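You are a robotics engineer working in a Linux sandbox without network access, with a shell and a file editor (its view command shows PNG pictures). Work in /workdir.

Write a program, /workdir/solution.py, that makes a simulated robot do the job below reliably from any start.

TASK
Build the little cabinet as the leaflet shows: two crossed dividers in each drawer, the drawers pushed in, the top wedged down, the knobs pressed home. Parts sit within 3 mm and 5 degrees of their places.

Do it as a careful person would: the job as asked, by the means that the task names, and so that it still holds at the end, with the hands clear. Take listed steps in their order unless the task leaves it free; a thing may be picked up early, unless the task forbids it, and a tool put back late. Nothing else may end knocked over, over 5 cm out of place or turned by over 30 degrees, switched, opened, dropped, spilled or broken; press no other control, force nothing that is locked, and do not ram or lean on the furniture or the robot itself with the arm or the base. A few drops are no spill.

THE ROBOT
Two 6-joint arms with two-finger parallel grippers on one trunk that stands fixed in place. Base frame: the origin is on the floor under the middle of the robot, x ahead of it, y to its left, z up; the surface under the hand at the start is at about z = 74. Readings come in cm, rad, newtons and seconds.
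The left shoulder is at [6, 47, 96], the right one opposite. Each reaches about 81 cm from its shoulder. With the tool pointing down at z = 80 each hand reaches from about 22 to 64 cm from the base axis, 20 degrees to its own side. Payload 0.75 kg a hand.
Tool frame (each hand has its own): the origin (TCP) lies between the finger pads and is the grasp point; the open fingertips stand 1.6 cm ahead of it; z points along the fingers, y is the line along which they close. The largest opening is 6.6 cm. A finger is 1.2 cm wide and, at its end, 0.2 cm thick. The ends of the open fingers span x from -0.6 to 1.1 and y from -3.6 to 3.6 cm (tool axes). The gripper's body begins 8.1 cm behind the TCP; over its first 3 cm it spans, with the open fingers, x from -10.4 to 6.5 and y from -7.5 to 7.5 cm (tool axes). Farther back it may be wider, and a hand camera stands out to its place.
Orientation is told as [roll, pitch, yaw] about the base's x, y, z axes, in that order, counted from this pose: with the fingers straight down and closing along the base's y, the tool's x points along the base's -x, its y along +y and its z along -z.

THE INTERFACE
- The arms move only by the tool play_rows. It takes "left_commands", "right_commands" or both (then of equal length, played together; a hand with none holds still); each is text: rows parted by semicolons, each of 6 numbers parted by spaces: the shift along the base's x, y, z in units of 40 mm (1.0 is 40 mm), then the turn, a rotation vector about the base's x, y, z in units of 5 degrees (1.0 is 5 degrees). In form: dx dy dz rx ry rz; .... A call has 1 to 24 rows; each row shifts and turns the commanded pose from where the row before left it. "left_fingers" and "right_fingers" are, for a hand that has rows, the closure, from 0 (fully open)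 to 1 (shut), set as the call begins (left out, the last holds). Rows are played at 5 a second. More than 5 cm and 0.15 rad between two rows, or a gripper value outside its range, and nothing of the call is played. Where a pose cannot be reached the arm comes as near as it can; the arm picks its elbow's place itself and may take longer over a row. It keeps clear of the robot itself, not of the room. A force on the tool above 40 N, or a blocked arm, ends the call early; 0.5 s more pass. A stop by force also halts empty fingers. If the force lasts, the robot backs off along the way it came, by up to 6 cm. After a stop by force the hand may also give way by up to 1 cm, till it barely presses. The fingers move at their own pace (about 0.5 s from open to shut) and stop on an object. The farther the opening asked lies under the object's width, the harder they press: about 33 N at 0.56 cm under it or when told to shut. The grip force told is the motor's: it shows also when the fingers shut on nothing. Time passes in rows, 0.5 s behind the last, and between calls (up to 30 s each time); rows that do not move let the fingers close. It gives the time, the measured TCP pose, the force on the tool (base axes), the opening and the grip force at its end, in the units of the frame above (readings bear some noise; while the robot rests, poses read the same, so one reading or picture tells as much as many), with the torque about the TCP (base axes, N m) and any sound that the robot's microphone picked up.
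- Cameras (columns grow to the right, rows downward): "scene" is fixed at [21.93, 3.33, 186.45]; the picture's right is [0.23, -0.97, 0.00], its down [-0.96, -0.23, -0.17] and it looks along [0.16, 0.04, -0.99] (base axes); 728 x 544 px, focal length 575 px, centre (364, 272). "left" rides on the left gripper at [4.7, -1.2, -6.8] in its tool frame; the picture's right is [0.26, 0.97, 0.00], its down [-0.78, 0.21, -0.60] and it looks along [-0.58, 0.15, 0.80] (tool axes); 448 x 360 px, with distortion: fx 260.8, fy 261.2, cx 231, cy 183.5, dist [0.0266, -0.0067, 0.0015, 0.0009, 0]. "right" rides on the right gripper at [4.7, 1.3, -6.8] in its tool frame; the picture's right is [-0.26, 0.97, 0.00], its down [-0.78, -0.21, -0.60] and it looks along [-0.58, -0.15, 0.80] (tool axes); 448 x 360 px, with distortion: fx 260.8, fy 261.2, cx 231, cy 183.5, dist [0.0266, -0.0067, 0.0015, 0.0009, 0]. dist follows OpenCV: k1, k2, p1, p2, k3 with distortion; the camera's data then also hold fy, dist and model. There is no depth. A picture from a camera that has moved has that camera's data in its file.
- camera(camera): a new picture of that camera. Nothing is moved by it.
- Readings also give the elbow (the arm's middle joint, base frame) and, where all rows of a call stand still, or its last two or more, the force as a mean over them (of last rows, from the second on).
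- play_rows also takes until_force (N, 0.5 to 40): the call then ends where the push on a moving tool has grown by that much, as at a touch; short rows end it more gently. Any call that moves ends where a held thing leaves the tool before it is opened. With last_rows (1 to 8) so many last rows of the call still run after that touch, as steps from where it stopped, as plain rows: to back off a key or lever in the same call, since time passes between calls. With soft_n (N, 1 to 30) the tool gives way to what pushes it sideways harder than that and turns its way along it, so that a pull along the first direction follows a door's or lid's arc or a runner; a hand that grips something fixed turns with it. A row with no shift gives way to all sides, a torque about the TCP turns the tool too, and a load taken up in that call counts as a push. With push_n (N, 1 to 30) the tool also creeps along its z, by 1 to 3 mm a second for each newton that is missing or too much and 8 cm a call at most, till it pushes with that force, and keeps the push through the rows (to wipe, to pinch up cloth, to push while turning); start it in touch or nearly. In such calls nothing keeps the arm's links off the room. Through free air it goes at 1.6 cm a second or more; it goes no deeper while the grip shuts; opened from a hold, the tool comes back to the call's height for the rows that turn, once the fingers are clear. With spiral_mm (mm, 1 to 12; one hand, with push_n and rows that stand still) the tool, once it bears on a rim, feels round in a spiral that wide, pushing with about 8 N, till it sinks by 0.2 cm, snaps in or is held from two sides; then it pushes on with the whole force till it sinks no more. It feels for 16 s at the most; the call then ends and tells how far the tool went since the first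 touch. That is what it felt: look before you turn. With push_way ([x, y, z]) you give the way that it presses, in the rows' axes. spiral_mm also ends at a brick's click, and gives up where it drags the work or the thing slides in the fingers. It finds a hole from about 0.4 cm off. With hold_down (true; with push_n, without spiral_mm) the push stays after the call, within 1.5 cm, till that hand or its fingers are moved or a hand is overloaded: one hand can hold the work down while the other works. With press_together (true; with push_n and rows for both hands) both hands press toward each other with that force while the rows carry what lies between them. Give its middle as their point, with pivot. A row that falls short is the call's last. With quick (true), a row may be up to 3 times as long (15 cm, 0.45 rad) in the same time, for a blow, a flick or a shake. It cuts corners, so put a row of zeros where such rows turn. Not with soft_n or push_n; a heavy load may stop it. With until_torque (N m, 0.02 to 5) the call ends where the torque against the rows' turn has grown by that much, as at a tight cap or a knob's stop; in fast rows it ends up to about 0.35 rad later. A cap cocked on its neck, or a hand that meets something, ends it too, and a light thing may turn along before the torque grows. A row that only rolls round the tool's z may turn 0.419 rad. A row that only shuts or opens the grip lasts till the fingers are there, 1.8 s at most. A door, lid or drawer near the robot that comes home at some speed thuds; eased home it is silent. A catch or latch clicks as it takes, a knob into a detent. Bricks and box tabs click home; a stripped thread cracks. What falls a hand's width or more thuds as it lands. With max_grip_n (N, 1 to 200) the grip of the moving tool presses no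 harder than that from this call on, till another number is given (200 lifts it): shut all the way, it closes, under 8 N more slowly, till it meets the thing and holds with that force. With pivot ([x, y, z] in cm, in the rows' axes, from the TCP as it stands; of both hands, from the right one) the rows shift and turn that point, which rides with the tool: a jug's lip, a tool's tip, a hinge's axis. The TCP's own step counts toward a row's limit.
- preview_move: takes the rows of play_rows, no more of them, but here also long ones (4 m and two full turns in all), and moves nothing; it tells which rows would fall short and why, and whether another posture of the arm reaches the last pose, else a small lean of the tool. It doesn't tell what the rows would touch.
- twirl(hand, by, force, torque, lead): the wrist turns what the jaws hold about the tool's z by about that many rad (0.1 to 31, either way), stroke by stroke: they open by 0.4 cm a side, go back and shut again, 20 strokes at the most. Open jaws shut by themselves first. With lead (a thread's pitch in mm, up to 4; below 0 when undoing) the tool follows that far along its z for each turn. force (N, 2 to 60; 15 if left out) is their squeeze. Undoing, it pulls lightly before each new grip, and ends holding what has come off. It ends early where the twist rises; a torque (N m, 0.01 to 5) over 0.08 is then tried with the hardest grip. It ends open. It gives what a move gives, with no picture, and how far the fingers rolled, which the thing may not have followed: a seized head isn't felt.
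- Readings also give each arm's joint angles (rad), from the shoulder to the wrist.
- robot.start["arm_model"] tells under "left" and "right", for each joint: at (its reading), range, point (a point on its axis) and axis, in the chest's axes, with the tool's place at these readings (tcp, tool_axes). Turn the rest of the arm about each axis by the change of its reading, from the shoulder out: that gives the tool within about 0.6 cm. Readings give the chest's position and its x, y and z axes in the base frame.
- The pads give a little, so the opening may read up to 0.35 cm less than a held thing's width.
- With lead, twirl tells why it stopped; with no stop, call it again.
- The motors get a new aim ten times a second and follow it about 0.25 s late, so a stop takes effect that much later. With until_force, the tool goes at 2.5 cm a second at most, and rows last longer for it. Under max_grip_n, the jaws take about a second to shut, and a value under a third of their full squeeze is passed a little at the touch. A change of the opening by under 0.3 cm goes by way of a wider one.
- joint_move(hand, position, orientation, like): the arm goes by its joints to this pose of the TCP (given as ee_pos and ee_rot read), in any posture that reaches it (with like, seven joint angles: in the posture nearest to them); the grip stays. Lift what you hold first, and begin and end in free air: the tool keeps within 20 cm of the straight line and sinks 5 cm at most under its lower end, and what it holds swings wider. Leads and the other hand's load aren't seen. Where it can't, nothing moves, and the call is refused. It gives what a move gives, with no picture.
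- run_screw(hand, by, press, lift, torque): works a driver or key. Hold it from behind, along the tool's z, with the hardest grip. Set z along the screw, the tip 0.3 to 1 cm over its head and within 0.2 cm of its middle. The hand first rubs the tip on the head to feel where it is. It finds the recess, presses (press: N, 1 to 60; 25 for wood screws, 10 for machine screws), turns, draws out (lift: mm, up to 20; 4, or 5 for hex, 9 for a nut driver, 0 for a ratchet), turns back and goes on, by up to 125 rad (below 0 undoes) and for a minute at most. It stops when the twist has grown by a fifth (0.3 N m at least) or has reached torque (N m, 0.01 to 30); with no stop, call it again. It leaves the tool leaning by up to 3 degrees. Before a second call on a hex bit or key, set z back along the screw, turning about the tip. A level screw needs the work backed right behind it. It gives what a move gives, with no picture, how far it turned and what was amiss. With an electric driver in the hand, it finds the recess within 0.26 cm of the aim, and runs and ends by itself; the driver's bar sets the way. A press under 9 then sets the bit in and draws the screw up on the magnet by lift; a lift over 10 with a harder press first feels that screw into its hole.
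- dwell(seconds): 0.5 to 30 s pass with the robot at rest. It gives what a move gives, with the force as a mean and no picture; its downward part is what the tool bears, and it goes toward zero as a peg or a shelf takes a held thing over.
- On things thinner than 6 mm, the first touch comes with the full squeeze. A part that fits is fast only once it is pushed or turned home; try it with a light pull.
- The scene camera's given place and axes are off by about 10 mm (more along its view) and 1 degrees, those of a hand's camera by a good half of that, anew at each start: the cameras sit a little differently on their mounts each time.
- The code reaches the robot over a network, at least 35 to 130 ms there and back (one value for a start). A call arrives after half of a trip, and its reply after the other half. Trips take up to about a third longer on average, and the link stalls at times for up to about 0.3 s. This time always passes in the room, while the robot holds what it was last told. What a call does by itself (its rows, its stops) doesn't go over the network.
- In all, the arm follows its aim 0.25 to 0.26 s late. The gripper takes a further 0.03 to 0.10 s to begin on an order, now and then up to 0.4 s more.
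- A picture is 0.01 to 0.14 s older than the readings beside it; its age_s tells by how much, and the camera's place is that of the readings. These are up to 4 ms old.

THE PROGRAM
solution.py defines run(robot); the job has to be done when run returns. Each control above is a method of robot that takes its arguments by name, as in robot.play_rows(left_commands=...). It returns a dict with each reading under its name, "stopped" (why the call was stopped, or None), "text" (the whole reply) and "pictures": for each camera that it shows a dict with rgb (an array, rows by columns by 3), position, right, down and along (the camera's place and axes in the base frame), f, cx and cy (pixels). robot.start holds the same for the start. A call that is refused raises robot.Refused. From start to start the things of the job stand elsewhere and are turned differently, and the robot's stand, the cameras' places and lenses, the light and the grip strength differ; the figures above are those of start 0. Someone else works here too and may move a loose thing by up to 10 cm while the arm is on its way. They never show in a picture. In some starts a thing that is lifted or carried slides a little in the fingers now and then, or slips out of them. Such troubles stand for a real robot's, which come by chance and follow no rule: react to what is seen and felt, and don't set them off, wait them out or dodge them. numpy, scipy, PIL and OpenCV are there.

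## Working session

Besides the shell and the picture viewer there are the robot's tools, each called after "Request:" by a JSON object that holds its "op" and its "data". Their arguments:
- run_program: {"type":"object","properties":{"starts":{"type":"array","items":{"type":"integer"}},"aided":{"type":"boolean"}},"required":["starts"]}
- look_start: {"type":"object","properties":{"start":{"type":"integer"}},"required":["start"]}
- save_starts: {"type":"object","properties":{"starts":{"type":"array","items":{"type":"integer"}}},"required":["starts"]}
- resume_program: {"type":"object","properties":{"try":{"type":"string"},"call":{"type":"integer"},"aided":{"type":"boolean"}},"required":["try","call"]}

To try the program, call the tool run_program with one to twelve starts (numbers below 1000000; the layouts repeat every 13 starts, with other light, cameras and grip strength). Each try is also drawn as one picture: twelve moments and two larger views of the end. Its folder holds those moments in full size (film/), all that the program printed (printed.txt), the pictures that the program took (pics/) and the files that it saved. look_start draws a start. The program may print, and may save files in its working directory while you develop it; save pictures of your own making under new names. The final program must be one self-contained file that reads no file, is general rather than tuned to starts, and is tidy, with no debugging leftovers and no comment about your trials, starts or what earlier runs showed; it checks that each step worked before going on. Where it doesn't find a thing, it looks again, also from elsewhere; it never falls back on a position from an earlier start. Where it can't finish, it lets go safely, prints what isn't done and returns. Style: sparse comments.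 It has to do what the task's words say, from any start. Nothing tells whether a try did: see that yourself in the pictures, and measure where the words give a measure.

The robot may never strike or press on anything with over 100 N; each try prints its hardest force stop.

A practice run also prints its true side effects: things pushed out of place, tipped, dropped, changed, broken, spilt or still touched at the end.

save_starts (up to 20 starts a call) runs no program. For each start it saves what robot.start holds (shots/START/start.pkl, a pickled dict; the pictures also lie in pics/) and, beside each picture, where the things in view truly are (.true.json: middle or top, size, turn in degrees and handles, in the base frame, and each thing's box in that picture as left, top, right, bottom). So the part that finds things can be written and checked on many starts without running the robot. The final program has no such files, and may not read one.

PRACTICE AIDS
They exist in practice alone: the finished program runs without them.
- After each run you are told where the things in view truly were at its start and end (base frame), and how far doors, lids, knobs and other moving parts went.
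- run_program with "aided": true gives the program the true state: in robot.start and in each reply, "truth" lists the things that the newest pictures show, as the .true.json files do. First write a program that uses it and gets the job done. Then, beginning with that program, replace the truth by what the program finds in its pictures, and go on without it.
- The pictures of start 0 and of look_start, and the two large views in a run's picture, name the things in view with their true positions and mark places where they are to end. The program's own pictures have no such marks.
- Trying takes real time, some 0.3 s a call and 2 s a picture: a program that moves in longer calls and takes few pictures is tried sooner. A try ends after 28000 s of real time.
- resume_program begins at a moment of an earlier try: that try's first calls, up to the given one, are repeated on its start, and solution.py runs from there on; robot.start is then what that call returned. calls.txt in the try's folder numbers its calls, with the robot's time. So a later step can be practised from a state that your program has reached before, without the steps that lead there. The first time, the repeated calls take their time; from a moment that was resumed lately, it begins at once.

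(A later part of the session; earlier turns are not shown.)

```bash
cd /workdir; for s in 61; do grep -v ' look ' runs/045_start$s/log.txt | cut -c1-200 | awk '/===== back/,/===== div0l/' | head -150; done
```

```text
  225 c113  ===== back
  225 c114  GRASP back right cost 2.30 lean 40 short 2.1 tip [ 0.    0.64 11.33] z [ 0.    0.64 -0.77] x [-0.    0.77  0.64]
  243 c120    closed gap 0.51 grip 32.7 off mm [-0.59 -0.   -0.66]
  244 c122     in hand mm [-0.53 -0.06 -0.84] deg [-0.09 -0.27 -0.06] gap 0.51 back 
  259 c126     in hand mm [-0.79 -1.21 -0.55] deg [ 2.86 -0.37  1.96] gap 0.51 back 
  268 c132     lag 13.16/13.0 beside [0.3 3.  0. ] deg [ 0.7 -0.3  0.2] F [5.1 3.4 4.6] 
  268 c134     lag 13.19/13.0 beside [1.2 2.9 0. ] deg [ 0.8 -0.6  0.3] F [5.1 3.4 4.6] 
  273 c138     lag 13.04/13.0 beside [ 0.5 -0.   0. ] deg [ 0.7 -0.2  0. ] F [4.3 3.5 4. ] 
  273 c140     lag 13.16/13.0 beside [ 0.7 -4.3  0. ] deg [-1.6 -0.1 -0. ] F [4.3 3.5 4. ] 
  278 c145     lag 12.59/13.0 beside [ 0.4 -0.6  0. ] deg [ 0.5 -0.3  0.1] F [2.9 3.1 3.5] 
  278 c147     lag 13.19/13.0 beside [  0.9 -10.3   0. ] deg [-4.6 -0.2 -0.1] F [2.9 3.1 3.5] 
  285 c152     lag 12.75/13.0 beside [ 1.2 -0.4  0. ] deg [ 0.4 -0.4 -0.1] F [1.4 1.  3.7] 
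  285 c154     lag 13.20/13.0 beside [ 0.3 -9.   0. ] deg [-3.7  0.  -0.6] F [1.4 1.  3.7] 
  290 c158     lag 13.09/13.0 beside [2.1 0.2 0. ] deg [ 0.6 -0.7  0.1] F [ 0.3 -0.1  2.6] 
  290 c160     lag 13.09/13.0 beside [ 3.8 -0.5  0. ] deg [ 0.3 -1.4  0.4] F [ 0.3 -0.1  2.6] 
  296 c165     lag 13.21/13.0 beside [0.5 1.7 0. ] deg [ 0.8 -0.2 -0.4] F [2.8 2.1 7.6] 
  296 c167     lag 13.16/13.0 beside [0.3 0.1 0. ] deg [-0.1 -0.1 -0.5] F [2.8 2.1 7.6] 
  300 c170     lag 12.81/13.0 beside [-0.4 -0.9  0. ] deg [ 0.5 -0.4 -0. ] F [0.  1.1 4.4] 
  300 c172     lag 13.16/13.0 beside [ 2.6 -7.5  0. ] deg [-3.1 -1.6 -0.7] F [0.  1.1 4.4] 
  306 c177     lag 13.07/13.0 beside [-0.7 -0.1  0. ] deg [ 0.5 -0.3  0.1] F [0.1 1.3 4. ] 
  306 c179     lag 13.11/13.0 beside [-0.4 -1.9  0. ] deg [-0.4 -0.4  0.2] F [0.1 1.3 4. ] 
  308 c180     lag 13.65/13.0 beside [-2.6 -2.3  0. ] deg [-0.4 -0.   0.3] F [ 1.4  0.7 -3.1] 
  308 c181  RECOVER False the back does not enter [6.57, 0.51]
  308 c182     in hand SLID mm [-2.31 -0.95 -1.48] deg [  1.47 -17.13   1.52] gap 0.51 back 
  325 c186     in hand SLID mm [-2.62 -0.73 -1.26] deg [  1.16 -16.96   1.58] gap 0.51 back 
  339 c195     lag 1.59/1.5 beside [-2.3  3.7  0. ] deg [1.  0.4 0. ] F [-3.4 -1.7  8.2] 
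  339 c197     lag 1.68/1.5 beside [-2.3  2.3  0. ] deg [-0.   0.2  0. ] F [-3.4 -1.7  8.2] 
  343 c200     lag 1.65/1.5 beside [ 0.2 -0.4  0. ] deg [0.9 0.3 0.1] F [-4.7 -1.8  8.4] 
  343 c202     lag 1.65/1.5 beside [-0.2 -0.9  0. ] deg [0.4 0.3 0.1] F [-4.7 -1.8  8.4] 
  349 c207     lag 1.60/1.5 beside [0.2 0.6 0. ] deg [0.9 0.3 0. ] F [-3.  -0.6  6.8] 
  349 c209     lag 1.63/1.5 beside [-0.9 -0.1  0. ] deg [0.3 0.6 0.2] F [-3.  -0.6  6.8] 
  354 c214     lag 1.60/1.5 beside [0.6 0.7 0. ] deg [ 1.1  0.1 -0. ] F [-3.7 -1.5  8.3] 
  354 c216     lag 1.63/1.5 beside [0.9 0.2 0. ] deg [ 0.5 -0.2 -0.2] F [-3.7 -1.5  8.3] 
  360 c221     lag 1.61/1.5 beside [-0.   1.3  0. ] deg [ 1.3  0.1 -0.2] F [-3.6 -2.1  9. ] 
  360 c223     lag 1.62/1.5 beside [-0.6  0.1  0. ] deg [0.4 0.3 0. ] F [-3.6 -2.1  9. ] 
  365 c228     lag 1.56/1.5 beside [-0.4  0.2  0. ] deg [ 1.2  0.1 -0.2] F [-5.  -2.1  8.4] 
  365 c230     lag 1.63/1.5 beside [-0.5 -1.   0. ] deg [ 0.3  0.  -0.1] F [-5.  -2.1  8.4] 
  371 c235     lag 1.56/1.5 beside [0.2 1.3 0. ] deg [ 1.2 -0.  -0.2] F [-3.3 -2.7  6.2] 
  371 c237     lag 1.62/1.5 beside [-0.6  0.4  0. ] deg [ 0.5 -0.1 -0.3] F [-3.3 -2.7  6.2] 
  377 c242     lag 1.56/1.5 beside [-0.6  1.   0. ] deg [ 1.3  0.1 -0.1] F [-4.7 -1.4  7.5] 
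  377 c244     lag 1.62/1.5 beside [-1.6 -0.2  0. ] deg [0.4 0.3 0.2] F [-4.7 -1.4  7.5] 
  378 c245     lag 2.28/1.5 beside [-3.3 -0.5  0. ] deg [0.4 0.6 0.6] F [ 0.5  1.8 -3.6] 
  379 c246  RECOVER True the back does not enter [6.57, 0.51]
  380 c248     in hand SLID mm [-2.75 -0.69 -2.3 ] deg [  0.93 -24.06   1.55] gap 0.51 back 
  388 c256     lag 1.60/1.5 beside [-0.9  0.7  0. ] deg [ 1.   0.2 -0.2] F [-3.9 -2.8  9.8] 
  388 c258     lag 1.64/1.5 beside [-1.3 -0.9  0. ] deg [ 0.1 -0.1 -0.1] F [-3.9 -2.8  9.8] 
  393 c263     lag 1.61/1.5 beside [-1.   0.2  0. ] deg [1.2 0.2 0.1] F [-4.5 -2.9  9.2] 
  393 c265     lag 1.66/1.5 beside [-1.4 -1.7  0. ] deg [-0.   0.1 -0.1] F [-4.5 -2.9  9.2] 
  398 c269     lag 1.64/1.5 beside [-0.7 -0.2  0. ] deg [1.  0.2 0. ] F [-4.4 -2.9  7.5] 
  398 c271     lag 1.64/1.5 beside [-1.3 -1.4  0. ] deg [0.  0.3 0.2] F [-4.4 -2.9  7.5] 
  402 c274     lag 1.64/1.5 beside [-0.6  0.1  0. ] deg [1.1 0.3 0.1] F [-5.3 -3.2  9.3] 
  402 c276     lag 1.63/1.5 beside [-0.9 -1.4  0. ] deg [ 0.2  0.3 -0. ] F [-5.3 -3.2  9.3] 
  407 c281     lag 1.61/1.5 beside [-1.   2.1  0. ] deg [ 1.5  0.4 -0. ] F [-5.1 -2.6  7.3] 
  407 c283     lag 1.66/1.5 beside [-1.7 -0.2  0. ] deg [ 0.   0.5 -0. ] F [-5.1 -2.6  7.3] 
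  413 c288     lag 1.63/1.5 beside [-1.5  0.8  0. ] deg [ 1.   0.5 -0. ] F [-5.1 -2.6  7.6] 
  413 c290     lag 1.64/1.5 beside [-1.8 -0.2  0. ] deg [0.2 0.5 0.1] F [-5.1 -2.6  7.6] 
  417 c294     lag 1.62/1.5 beside [-0.3  1.   0. ] deg [ 1.1  0.5 -0.2] F [-4.5 -2.6  7.4] 
  417 c296     lag 1.64/1.5 beside [-0.7 -0.2  0. ] deg [ 0.3  0.5 -0.2] F [-4.5 -2.6  7.4] 
  421 c299     lag 1.59/1.5 beside [0.8 0.3 0. ] deg [1.2 0.4 0. ] F [-4.  -2.5  6.6] 
  421 c301     lag 1.64/1.5 beside [ 0.8 -1.1  0. ] deg [0.3 0.3 0. ] F [-4.  -2.5  6.6] 
  423 c302     lag 2.18/1.5 beside [ 0.4 -3.3  0. ] deg [0.1 0.4 0.3] F [ 1.   3.4 -4.9] 
  424 c303  RECOVER False the back does not enter [6.57, 0.5]
  424 c304     in hand SLID mm [-2.79 -0.62 -3.11] deg [  0.65 -32.89   1.36] gap 0.5 back 
  425 c306     in hand SLID mm [-2.58 -0.61 -3.26] deg [  0.75 -33.1    1.49] gap 0.5 back 
  432 c314     lag 1.62/1.5 beside [-0.2  0.5  0. ] deg [ 1.2  0.3 -0.2] F [-3.5 -2.2  6.8] 
  432 c316     lag 1.64/1.5 beside [-0.6 -1.1  0. ] deg [ 0.2  0.4 -0.2] F [-3.5 -2.2  6.8] 
  438 c321     lag 1.59/1.5 beside [-0.8  1.1  0. ] deg [ 1.2  0.3 -0.2] F [-4.  -2.4  6.3] 
  438 c323     lag 1.63/1.5 beside [-1.2 -0.6  0. ] deg [ 0.1  0.3 -0.2] F [-4.  -2.4  6.3] 
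  443 c328     lag 1.60/1.5 beside [-0.3  0.6  0. ] deg [ 1.4  0.3 -0.2] F [-4.4 -3.2  7. ] 
  443 c330     lag 1.62/1.5 beside [-0.6 -1.2  0. ] deg [ 0.2  0.1 -0.2] F [-4.4 -3.2  7. ] 
  448 c334     lag 1.61/1.5 beside [-0.5  0.4  0. ] deg [ 1.2  0.5 -0.2] F [-1.6 -2.2  5.2] 
  448 c336     lag 1.62/1.5 beside [-1. -1.  0.] deg [ 0.1  0.5 -0.2] F [-1.6 -2.2  5.2] 
  453 c341     lag 1.61/1.5 beside [-1.1  0.6  0. ] deg [ 1.1  0.4 -0.1] F [-3.9 -3.3  7.9] 
  453 c343     lag 1.65/1.5 beside [-1.4 -0.8  0. ] deg [ 0.1  0.5 -0. ] F [-3.9 -3.3  7.9] 
  459 c348     lag 1.62/1.5 beside [-0.7  1.4  0. ] deg [1.4 0.4 0. ] F [-3.7 -3.3  8.3] 
  459 c350     lag 1.64/1.5 beside [-1.4 -0.7  0. ] deg [-0.   0.4 -0. ] F [-3.7 -3.3  8.3] 
  463 c353     lag 1.62/1.5 beside [-0.6  0.3  0. ] deg [ 1.   0.4 -0.1] F [-2.3 -1.9  8. ] 
  463 c355     lag 1.63/1.5 beside [-1.2 -1.3  0. ] deg [-0.   0.5  0.1] F [-2.3 -1.9  8. ] 
  468 c360     lag 1.60/1.5 beside [0.5 1.1 0. ] deg [ 1.4  0.4 -0.4] F [-2.2 -2.4  6.4] 
  468 c362     lag 1.62/1.5 beside [ 0.1 -2.4  0. ] deg [-0.6  0.5 -0.3] F [-2.2 -2.4  6.4] 
  470 c363     lag 2.17/1.5 beside [-0.4 -3.8  0. ] deg [-0.8  0.5 -0.1] F [ 0.4  2.1 -4.7] 
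  471 c364  RECOVER True the back does not enter [6.57, 0.5]
  472 c366     in hand SLID mm [-2.14 -0.56 -3.59] deg [  0.83 -43.55   1.53] gap 0.5 back 
  479 c374     lag 1.66/1.5 beside [0.7 1.5 0. ] deg [ 1.4  0.6 -0.2] F [-0.1 -1.8  7.4] 
  479 c376     lag 1.66/1.5 beside [ 0.9 -1.5  0. ] deg [-0.3  0.4  0.2] F [-0.1 -1.8  7.4] 
  484 c381     lag 1.60/1.5 beside [-1.5  0.9  0. ] deg [ 1.5  0.5 -0.1] F [-2.7 -2.8  6.1] 
  484 c383     lag 1.65/1.5 beside [-1.5 -2.5  0. ] deg [-0.4  0.2 -0.5] F [-2.7 -2.8  6.1] 
  488 c386     lag 1.61/1.5 beside [ 0.4 -0.1  0. ] deg [ 1.4  0.1 -0. ] F [-2.8 -2.   7. ] 
  488 c388     lag 1.63/1.5 beside [-0.4 -2.8  0. ] deg [-0.3  0.4  0.2] F [-2.8 -2.   7. ] 
  492 c392     lag 1.60/1.5 beside [0.1 0.2 0. ] deg [ 1.4  0.4 -0.1] F [-2.4 -2.4  7.3] 
  492 c394     lag 1.64/1.5 beside [-0.8 -2.7  0. ] deg [-0.3  0.6  0.1] F [-2.4 -2.4  7.3] 
  498 c399     lag 1.60/1.5 beside [-0.5 -0.2  0. ] deg [ 1.1  0.6 -0.2] F [ 0.8 -1.5  6. ] 
  498 c401     lag 1.63/1.5 beside [-0.9 -2.7  0. ] deg [-0.2  0.6 -0.1] F [ 0.8 -1.5  6. ] 
  503 c405     lag 1.62/1.5 beside [-0.1  0.5  0. ] deg [ 1.3  0.3 -0.2] F [-1.6 -2.7  7.5] 
  503 c407     lag 1.64/1.5 beside [-0.4 -2.2  0. ] deg [-0.2  0.4 -0.3] F [-1.6 -2.7  7.5] 
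  507 c411     lag 1.61/1.5 beside [-0.8 -0.1  0. ] deg [ 1.1  0.6 -0.4] F [-2.9 -2.9  7. ] 
  507 c413     lag 1.62/1.5 beside [-0.4 -2.7  0. ] deg [-0.3  0.4 -0.5] F [-2.9 -2.9  7. ] 
  511 c416     lag 1.63/1.5 beside [-0.3  0.4  0. ] deg [ 1.5  0.6 -0.2] F [ 1.  -1.7  7. ] 
  511 c418     lag 1.65/1.5 beside [-1.  -2.5  0. ] deg [-0.2  0.8 -0.1] F [ 1.  -1.7  7. ] 
  512 c419     lag 2.36/1.5 beside [-0.  -4.2  0. ] deg [-0.4  0.8 -0.2] F [ 1.6  1.8 -5. ] 
  513 c420  RECOVER False the back does not enter [6.57, 0.5]
  513 c421     in hand SLID mm [-1.95 -0.34 -4.51] deg [  0.85 -57.05   1.28] gap 0.5 back 
  514 c423     in hand SLID mm [-1.86 -0.25 -4.43] deg [  0.75 -57.07   1.19] gap 0.5 back 
  521 c430     lag 1.61/1.5 beside [-0.7  0.2  0. ] deg [ 1.2  0.3 -0.2] F [-2.2 -2.5  7.8] 
  521 c432     lag 1.63/1.5 beside [-0.6 -2.7  0. ] deg [-0.2  0.1 -0.1] F [-2.2 -2.5  7.8] 
  526 c437     lag 1.65/1.5 beside [-0.4 -1.5  0. ] deg [1.  0.2 0. ] F [-4.  -4.8 14.4] 
  526 c439     lag 1.65/1.5 beside [-0.7 -3.4  0. ] deg [-0.1  0.3 -0.1] F [-4.  -4.8 14.4] 
  532 c444     lag 1.91/1.5 beside [ 1.1 -2.3  0. ] deg [ 1.5 -0.1 -0.5] F [-12.4  -9.7  24.2] 
  532 c446     lag 1.91/1.5 beside [ 0.7 -1.9  0. ] deg [ 1.5  0.  -0.5] F [-12.4  -9.7  24.2] 
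  536 c449     lag 1.90/1.5 beside [-0.2 -0.9  0. ] deg [ 1.4 -0.1 -0.1] F [-11.2  -8.6  24. ] 
  536 c451     lag 1.93/1.5 beside [-0.6 -0.4  0. ] deg [ 1.6 -0.  -0.2] F [-11.2  -8.6  24. ] 
  540 c454     lag 1.83/1.5 beside [0.1 0.1 0. ] deg [ 1.2  0.  -0.2] F [-12.7  -8.   22.5] 
  540 c456     lag 1.86/1.5 beside [0.  0.6 0. ] deg [ 1.3  0.1 -0.3] F [-12.7  -8.   22.5] 
  546 c461     lag 1.92/1.5 beside [0.  0.2 0. ] deg [ 1.7 -0.1 -0.3] F [-13.   -8.1  26.1] 
  546 c463     lag 1.92/1.5 beside [-0.4  0.5  0. ] deg [ 1.5 -0.1 -0.3] F [-13.   -8.1  26.1] 
  550 c466     lag 1.84/1.5 beside [ 0.4 -0.1  0. ] deg [ 1.2 -0.  -0.5] F [-12.4  -8.7  22.9] 
  550 c468     lag 1.87/1.5 beside [0.1 0.7 0. ] deg [ 1.4 -0.  -0.4] F [-12.4  -8.7  22.9] 
  554 c471     lag 1.90/1.5 beside [1.2 0.  0. ] deg [ 1.5  0.1 -0.5] F [-12.2  -8.6  24.4] 
  554 c473     lag 1.92/1.5 beside [0.9 0.5 0. ] deg [ 1.6  0.  -0.6] F [-12.2  -8.6  24.4] 
  555 c474     lag 2.57/1.5 beside [ 2.  -1.3  0. ] deg [ 1.3  0.  -0.6] F [ 1.3  1.8 -4.1] 
  556 c475  RECOVER True the back does not enter [6.57, 0.5]
  557 c477     in hand SLID mm [-1.89 -0.35 -4.7 ] deg [  0.66 -59.5    1.85] gap 0.5 back 
  563 c483     lag 1.87/1.5 beside [ 0.8 -0.1  0. ] deg [ 1.3 -0.  -0.4] F [-12.7  -7.4  22.5] 
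  563 c485     lag 1.87/1.5 beside [0.8 0.2 0. ] deg [ 1.3 -0.1 -0.3] F [-12.7  -7.4  22.5] 
  568 c490     lag 1.90/1.5 beside [-1.1  0.2  0. ] deg [ 1.5 -0.1  0. ] F [-13.2  -9.9  23.7] 
  568 c492     lag 1.92/1.5 beside [-1.2  0.8  0. ] deg [ 1.6 -0.1 -0. ] F [-13.2  -9.9  23.7] 
  574 c497     lag 1.84/1.5 beside [0.1 0.2 0. ] deg [ 1.1 -0.  -0.2] F [-10.5  -6.9  21. ] 
  574 c499     lag 1.86/1.5 beside [0.3 0.9 0. ] deg [ 1.3 -0.1 -0.2] F [-10.5  -6.9  21. ] 
  578 c502     lag 1.89/1.5 beside [-0.1  0.2  0. ] deg [ 1.5 -0.1 -0. ] F [-14.2  -8.9  26. ] 
  578 c504     lag 1.89/1.5 beside [-0.5  0.6  0. ] deg [ 1.5 -0.  -0. ] F [-14.2  -8.9  26. ] 
  584 c509     lag 1.86/1.5 beside [0.1 0.4 0. ] deg [ 1.4 -0.1 -0.4] F [-12.9  -9.   24.4] 
  584 c511     lag 1.87/1.5 beside [-0.3  0.7  0. ] deg [ 1.3 -0.1 -0.4] F [-12.9  -9.   24.4] 
  588 c514     lag 1.81/1.5 beside [-0.5 -0.5  0. ] deg [ 1.2 -0.   0.2] F [-12.9  -7.9  23.2] 
  588 c516     lag 1.83/1.5 beside [-1.3 -0.1  0. ] deg [1.1 0.2 0.1] F [-12.9  -7.9  23.2] 
  593 c521     lag 1.87/1.5 beside [-1.3 -0.1  0. ] deg [ 1.3  0.1 -0.2] F [-12.7 -10.   24.9] 
  593 c523     lag 1.89/1.5 beside [-1.7  0.6  0. ] deg [ 1.4 -0.  -0.2] F [-12.7 -10.   24.9] 
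  598 c527     lag 1.91/1.5 beside [0.  0.2 0. ] deg [ 1.6 -0.  -0.2] F [-12.9  -8.8  25.6] 
  598 c529     lag 1.90/1.5 beside [0.5 0.7 0. ] deg [ 1.5 -0.1 -0.1] F [-12.9  -8.8  25.6] 
  600 c530     lag 2.48/1.5 beside [ 0.1 -0.3  0. ] deg [ 1.4 -0.3  0.1] F [ 0.9  2.2 -4.5] 
  600 c531  RECOVER False the back does not enter [6.57, 0.5]
  600 c532     in hand SLID mm [-1.96 -0.38 -4.59] deg [  0.66 -59.45   1.9 ] gap 0.5 back 
  602 c534     in hand SLID mm [-1.93 -0.3  -4.52] deg [  0.58 -59.51   1.66] gap 0.5 back 
  608 c541     lag 1.86/1.5 beside [1.3 0.7 0. ] deg [ 1.3 -0.2 -0.5] F [-12.9  -9.2  23.7] 
  608 c543     lag 1.85/1.5 beside [0.7 0.8 0. ] deg [ 1.3 -0.  -0.5] F [-12.9  -9.2  23.7] 
  614 c548     lag 1.90/1.5 beside [0.3 0.3 0. ] deg [ 1.6 -0.4 -0.2] F [-14.7 -10.6  27.2] 
  614 c550     lag 1.91/1.5 beside [0.  0.7 0. ] deg [ 1.6 -0.3 -0.3] F [-14.7 -10.6  27.2] 
  618 c554     lag 1.82/1.5 beside [-0.1 -0.1  0. ] deg [ 1.2 -0.1 -0.2] F [-12.9  -7.8  22.5] 
  618 c556     lag 1.84/1.5 beside [-0.1  0.5  0. ] deg [ 1.3 -0.2 -0.2] F [-12.9  -7.8  22.5] 
  624 c561     lag 1.85/1.5 beside [-0.6 -0.4  0. ] deg [ 1.4 -0.  -0. ] F [-13.1  -8.5  25.8] 
  624 c563     lag 1.87/1.5 beside [-0.3 -0.1  0. ] deg [ 1.4 -0.1 -0. ] F [-13.1  -8.5  25.8] 
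```

```bash
cd /workdir; sed -n 1,400p runs/045_start61/log.txt | awk '/===== sideL/,/c181/' | cut -c1-220 | tail -75; cat show.py; cat src/d_parts.py
```

```text
  135 c51    look 19S 0.1s 
  135 c51   GRASP left side right cost 1.19 lean 50 short 0.0 tip [ 0.    0.77 14.26] z [ 0.    0.77 -0.64] x [-0.    0.64  0.77]
  141 c53    look 20R 0.1s panel_ra 0.81(0.6) left_sid 0.75(0.5) right_si 0.88(0.6) back 0.93(0.7)
  145 c55     closed gap 3.92 grip 33.0 off mm [ 0.25 -0.   -0.13]
  146 c57    look 21R 0.2s 
  146 c57      in hand mm [-0.2  -0.16 -0.54] deg [0.02 0.61 0.22] gap 3.92 left side 
  160 c61    look 22R 0.1s left_sid 0.75(0.7)
  160 c61      in hand mm [-0.34 -0.13 -0.45] deg [-0.01  0.67  0.25] gap 3.92 left side 
  161 c63    look 23R 0.1s 
  175 c67    look 24L 0.2s 
  179 c71      lag 1.35/1.5 beside [1.4 2.5 0. ] deg [ 0.4 -0.3 -0. ] F [-0.5 -1.8  3.8] 
  179 c73    look 25LR 1.3s left_sid 0.73(2.7)
  179 c73      lag 1.41/1.5 beside [1.7 0.4 0. ] deg [-0.5 -0.3  0.1] F [-0.5 -1.8  3.8] 
  186 c78      lag 0.94/1.5 beside [-0.6 -0.6  0. ] deg [ 0.2 -0.1  0.1] F [ 0.6 -0.1  0.8] 
  186 c80    look 26LR 1.3s left_sid 0.72(0.5)
  186 c80      lag 0.95/1.5 beside [-0.1  0.   0. ] deg [ 0.3 -0.1  0.1] F [ 0.6 -0.1  0.8] 
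  188 c83    look 27LR 1.3s left_sid 0.72(0.5)
  188 c83      lag 0.16/1.5 beside [0.9 0.4 0. ] deg [-0. -0. -0.] F [-4.3 -5.8  0.5] 
  191 c84      lag 0.10/1.5 beside [0.5 0.8 0. ] deg [ 0.1 -0.1  0. ] F [1.9 1.2 0.6] 
  195 c88    look 28R 0.5s 
  195 c88   ===== sideR
  195 c89    look 29S 0.1s 
  195 c89   GRASP right side right cost 0.52 lean 10 short 0.0 tip [ 0.    0.17 13.92] z [ 0.    0.17 -0.98] x [-0.    0.98  0.17]
  198 c91    look 30R 0.1s 
  202 c93     closed gap 3.92 grip 33.2 off mm [0.14 0.   0.43]
  203 c95    look 31R 0.1s 
  203 c95      in hand mm [ 0.53 -0.22  0.46] deg [-0.12 -0.17 -0.09] gap 3.92 right side 
  208 c97    look 32R 0.1s 
  208 c97      in hand mm [ 0.46 -0.19  0.42] deg [-0.15 -0.2  -0.12] gap 3.92 right side 
  211 c99    look 33R 0.1s 
  215 c101   look 34L 0.1s 
  218 c103     lag 1.00/1.5 beside [-0.1  0.1  0. ] deg [0.  0.1 0. ] F [ 0.  -0.3  0.9] 
  218 c105   look 35LR 0.4s 
  218 c105     lag 1.02/1.5 beside [ 0.1 -0.1  0. ] deg [-0.   0.1 -0. ] F [ 0.  -0.3  0.9] 
  220 c108   look 36LR 0.4s 
  220 c108     lag 0.13/1.5 beside [ 0.7 -0.4  0. ] deg [-0.1 -0.   0.1] F [0.9 0.1 0.5] 
  221 c109     lag 0.03/1.5 beside [0.3 0.7 0. ] deg [ 0.2 -0.1 -0. ] F [3.9 3.5 2.2] 
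  225 c113   look 37R 0.2s right_si 0.64(1.0)
  225 c113  ===== back
  225 c114   look 38S 0.1s 
  225 c114  GRASP back right cost 2.30 lean 40 short 2.1 tip [ 0.    0.64 11.33] z [ 0.    0.64 -0.77] x [-0.    0.77  0.64]
  239 c118   look 39R 0.1s 
  243 c120    closed gap 0.51 grip 32.7 off mm [-0.59 -0.   -0.66]
  244 c122   look 40R 0.1s back 0.88(0.7)
  244 c122     in hand mm [-0.53 -0.06 -0.84] deg [-0.09 -0.27 -0.06] gap 0.51 back 
  259 c126   look 41R 0.1s right_si 0.27(0.2) back 0.82(0.9)
  259 c126     in hand mm [-0.79 -1.21 -0.55] deg [ 2.86 -0.37  1.96] gap 0.51 back 
  261 c128   look 42R 0.1s 
  265 c130   look 43L 0.1s back 0.61(1.7)
  268 c132     lag 13.16/13.0 beside [0.3 3.  0. ] deg [ 0.7 -0.3  0.2] F [5.1 3.4 4.6] 
  268 c134   look 44LR 0.5s back 0.67(0.7)
  268 c134     lag 13.19/13.0 beside [1.2 2.9 0. ] deg [ 0.8 -0.6  0.3] F [5.1 3.4 4.6] 
  273 c138     lag 13.04/13.0 beside [ 0.5 -0.   0. ] deg [ 0.7 -0.2  0. ] F [4.3 3.5 4. ] 
  273 c140   look 45LR 0.6s back 0.69(5.3)
  273 c140     lag 13.16/13.0 beside [ 0.7 -4.3  0. ] deg [-1.6 -0.1 -0. ] F [4.3 3.5 4. ] 
  278 c145     lag 12.59/13.0 beside [ 0.4 -0.6  0. ] deg [ 0.5 -0.3  0.1] F [2.9 3.1 3.5] 
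  278 c147   look 46LR 0.6s right_si 0.69(10.9) back 0.64(12.5)
  278 c147     lag 13.19/13.0 beside [  0.9 -10.3   0. ] deg [-4.6 -0.2 -0.1] F [2.9 3.1 3.5] 
  285 c152     lag 12.75/13.0 beside [ 1.2 -0.4  0. ] deg [ 0.4 -0.4 -0.1] F [1.4 1.  3.7] 
  285 c154   look 47LR 0.7s back 0.62(9.8)
  285 c154     lag 13.20/13.0 beside [ 0.3 -9.   0. ] deg [-3.7  0.  -0.6] F [1.4 1.  3.7] 
  290 c158     lag 13.09/13.0 beside [2.1 0.2 0. ] deg [ 0.6 -0.7  0.1] F [ 0.3 -0.1  2.6] 
  290 c160   look 48LR 0.5s right_si 0.73(8.6) back 0.59(1.7)
  290 c160     lag 13.09/13.0 beside [ 3.8 -0.5  0. ] deg [ 0.3 -1.4  0.4] F [ 0.3 -0.1  2.6] 
  296 c165     lag 13.21/13.0 beside [0.5 1.7 0. ] deg [ 0.8 -0.2 -0.4] F [2.8 2.1 7.6] 
  296 c167   look 49LR 0.7s back 0.67(2.4)
  296 c167     lag 13.16/13.0 beside [0.3 0.1 0. ] deg [-0.1 -0.1 -0.5] F [2.8 2.1 7.6] 
  300 c170     lag 12.81/13.0 beside [-0.4 -0.9  0. ] deg [ 0.5 -0.4 -0. ] F [0.  1.1 4.4] 
  300 c172   look 50LR 0.8s foot 0.73(0.4) right_si 0.75(8.4) back 0.73(9.2)
  300 c172     lag 13.16/13.0 beside [ 2.6 -7.5  0. ] deg [-3.1 -1.6 -0.7] F [0.  1.1 4.4] 
  306 c177     lag 13.07/13.0 beside [-0.7 -0.1  0. ] deg [ 0.5 -0.3  0.1] F [0.1 1.3 4. ] 
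  306 c179   look 51LR 0.7s right_si 0.72(6.4) back 0.72(2.2)
  306 c179     lag 13.11/13.0 beside [-0.4 -1.9  0. ] deg [-0.4 -0.4  0.2] F [0.1 1.3 4. ] 
  308 c180     lag 13.65/13.0 beside [-2.6 -2.3  0. ] deg [-0.4 -0.   0.3] F [ 1.4  0.7 -3.1] 
  308 c181  RECOVER False the back does not enter [6.57, 0.51]
import sys,cv2,numpy as np,glob
d=sys.argv[1];cols=int(sys.argv[2]);ims=[]
for n in sys.argv[3:]:
    fs=sorted(glob.glob(f'{d}/o{int(n):03d}*.jpg')) if n.isdigit() else sorted(glob.glob(f'{d}/{n}'))
    for f in fs: ims.append(cv2.resize(cv2.imread(f),(627,504)))
while len(ims)%cols: ims.append(ims[0]*0)
cv2.imwrite('/workdir/v/a.png',np.vstack([np.hstack(ims[i:i+cols]) for i in range(0,len(ims),cols)]))
# The kit. Every part's axes are those of the finished cabinet: x from front to back, y to the left, z up.

TABLE = 74.0
FOOT_HEIGHT, SIDE_Y, SIDE_HEIGHT, TENON_DEPTH, TENON_TOP = 2.2, 7.2, 13.0, 1.5, 16.6
RUNNER_TOPS = (0.0, 4.6, 9.2)
GROOVE_X = 4.7
TOP_THICKNESS = 1.2
PEG_LENGTH, KNOB_HEIGHT, HOLE_HEIGHT = 1.0, 2.0, 2.0
KNOB_HEAD = -KNOB_HEIGHT * EX
DRAWER_HALF, DRAWER_HEIGHT, DRAWER_FLOOR, CROSSING_X = 4.85, 3.6, 0.55, 0.35


def mirrored(xs, ys, zs):
    return [(xs, ys, zs), (xs, (-ys[1], -ys[0]), zs)]


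def peg_hole(middle, u, v, count=16):
    turn = np.arange(count + 1) * 2 * math.pi / count
    rim, out = middle + 0.44 * (np.outer(np.cos(turn), u) + np.outer(np.sin(turn), v)), np.cross(u, v)
    return [(a, b, out, out, True) for a, b in zip(rim, rim[1:])]


def side_shape(sign):
    """The left (+1) or right (-1) side, about the middle of the shoulder that stands on the foot."""
    def inward(a, b):
        return -sign * a, -sign * b
    board = (-0.6, 0.6)
    return Shape([((-5.6, 5.6), board, (0, SIDE_HEIGHT)), ((-3, 3), board, (-TENON_DEPTH, 0)),
                  ((-2, 2), board, (0, TENON_TOP))]
                 + [((-5.4, 4.3), inward(0.6, 1.3), (z - 0.8, z)) for z in RUNNER_TOPS[1:]],
                 [((4.32, 5.06), inward(0.1, 1), (-1, 14)), ((-0.67, 0.67), (-1, 1), (14.1, 15.38))], bevel=0.012)


def drawer_shape():
    inside = (DRAWER_FLOOR, 4)
    return Shape([((-DRAWER_HALF, DRAWER_HALF), (-6.5, 6.5), (0, DRAWER_HEIGHT))],
                 [((-3.25, 3.95), (-5.6, 5.6), inside), ((-0.02, 0.72), (-5.9, 5.9), inside),
                  ((-3.55, 4.25), (-0.37, 0.37), inside)],
                 lines=peg_hole(vec(-DRAWER_HALF, 0, HOLE_HEIGHT), EZ, EY), bevel=0.012)


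def finger_shape(sign):
    """One finger, about the place of its tip when the jaws are shut."""
    def at(x, y, z):
        return vec(x, sign * (y + 0.102 * (1.47 - z) + 0.016 * (x - 0.3)), z)
    inner = vec(0, -sign, -0.05)
    lines = [(at(-0.144, 0, 1.47), at(0.837, 0, 1.47), inner, inner, True),
             (at(-0.144, 0, 1.47), at(-2.253, 0, -4.5), inner, inner, True),
             (at(0.216, 0, -0.312), at(-1.1, 0, -4), inner, inner, True),
             (at(0.216, 0, -0.312), at(0.921, 0, -4), inner, inner, True),
             (at(0.834, 0.178, 1.47), at(1.54, 1.3, -2), EX, EX, True)]
    tip = [at(x, y, 1.47) for x in (-0.144, 0.837) for y in (0, 0.178)]
    waist = [at(x, y, -2.4) for x in (-1.51, 1.62) for y in (0, 1.42)]
    root = [at(x, y, -7.6) for x in (-3.3, 2.3) for y in (0, 2.3)]
    return Shape(lines=lines, pieces=[tip + waist, waist + root])


FOOT = Shape([((-6.1, 6.1), (-9.8, 9.8), (-FOOT_HEIGHT, 0))], mirrored((-3.07, 3.07), (6.53, 7.87), (-1.7, 1)))
SIDES = {sign: side_shape(sign) for sign in (1, -1)}
BACK = Shape([((-0.3, 0.3), (-7, 7), (0, 12.9))], bevel=0.015)
TOP = Shape([((-6.1, 6.1), (-9.8, 9.8), (0, TOP_THICKNESS)), ((-0.8, 0.8), (-3.6, 3.6), (0, 4))],
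            mirrored((-2.09, 2.09), (6.52, 7.88), (-1, 2)) + [((-1, 1), (-2.4, 2.4), (TOP_THICKNESS, 2.8))])
DRAWER = drawer_shape()
LONG_DIVIDER = Shape([((-0.3, 0.3), (-5.83, 5.83), (0, 3))], [((-1, 1), (-0.37, 0.37), (1.45, 4))], bevel=0.018)
SHORT_DIVIDER = Shape([((-0.3, 0.3), (-3.83, 3.83), (0, 3))], [((-1, 1), (-0.37, 0.37), (-1, 1.55))], bevel=0.018)
DIVIDERS = (LONG_DIVIDER, SHORT_DIVIDER)
BOARDS = (*SIDES.values(), BACK, *DIVIDERS)
LIGHT_PARTS = (FOOT, TOP, DRAWER, *BOARDS)
SLOTS = [(pose((4.5 * k - 11.22, 0, 0.6)), DIVIDERS[k % 2]) for k in range(6)]
PANEL_RACK = Shape([((-8, 8), (-8, 8), (0, 2.2))])
DIVIDER_RACK = Shape([((-13, 13), (-6.75, 6.75), (0, 1.6))])
SLOTTED = {PANEL_RACK: Shape([((-8, 8), (-8, 8), (0, 2.2))], [((-7.15, 7.15), (-6.39, -5.65), (0.55, 3))]
                             + [((-3.1, 3.1), (y - 0.68, y + 0.68), (0.55, 3)) for y in (-1.02, 6)]),
           DIVIDER_RACK: Shape([((-13, 13), (-6.75, 6.75), (0, 1.6))], [
               (slot[0, 3] + vec(-0.38, 0.38), vec(-1, 1) * (shape.high[1] + 0.15), (0.6, 2)) for slot, shape in SLOTS])}
KNOB_BLOCK = Shape([((-6.5, 6.5), (-2, 2), (0, 1.6))],
                   lines=[line for x in (-4.5, 0, 4.5) for line in peg_hole(vec(x, 0, 1.6), EX, EY)])
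WEDGE = convex_shape([(x, y, z) for x, z in ((-2.3, 0), (-2.3, 1.29), (2.17, 0.85), (2.3, 0.72), (2.3, 0))
                      for y in (-0.6, 0.6)])
KNOB = turned_shape([(-KNOB_HEIGHT, 0), (-1.96, 0.7), (-1.78, 1.08), (-0.85, 1.1), (-0.46, 0.71), (-0.42, 0.635),
                     (-0.11, 0.72), (0, 0.72), (0, 0.4), (0.89, 0.4), (PEG_LENGTH, 0.28), (PEG_LENGTH, 0)])
FINGERS = {sign: finger_shape(sign) for sign in (1, -1)}
PALM = Shape(pieces=[box_corners((-3.3, 1.9), (-7.5, 7.5), (-10.5, -7.6)), box_corners((-3.6, 1.6), (-3, 3), (-22, -10)),
                     box_corners((-10.4, -3), (-2.4, 2.4), (-15.5, -8.1)), box_corners((1.9, 6.5), (-2.6, 2.6), (-10, -6.4))])
LIMB = Shape([((-3, 3), (-3.5, 3.5), (-2, 32))])
STAND = Shape([((-20, 18), (-70, 70), (60, 83.5)), ((-30, -14), (-70, 70), (60, 150))]
              + mirrored((-4, 16.5), (36.5, 57.5), (60, 86)) + mirrored((-1, 13), (40, 54), (60, 100)))


def resting(shape, turn=(0, 0, 0)):
    """The pose in which a shape, so turned, rests on the table with its middle over the origin."""
    R = rot(turn)
    return pose(-(R @ shape.middle) * (1, 1, 0) + EZ * (TABLE - (shape.corners @ R[2]).min()), R)


def laid_flat(shape, T):
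    """The nearest pose at which a shape lies on the table with one of its axes upright."""
    return flat(*apply(T, shape.middle)[:2], 0) @ resting(shape, rotvec(levelled(T)[:3, :3]))
```

```bash
cd /workdir; python3 show.py runs/045_start61 3 41 43 44 46 47
```

```text
(no output)
```

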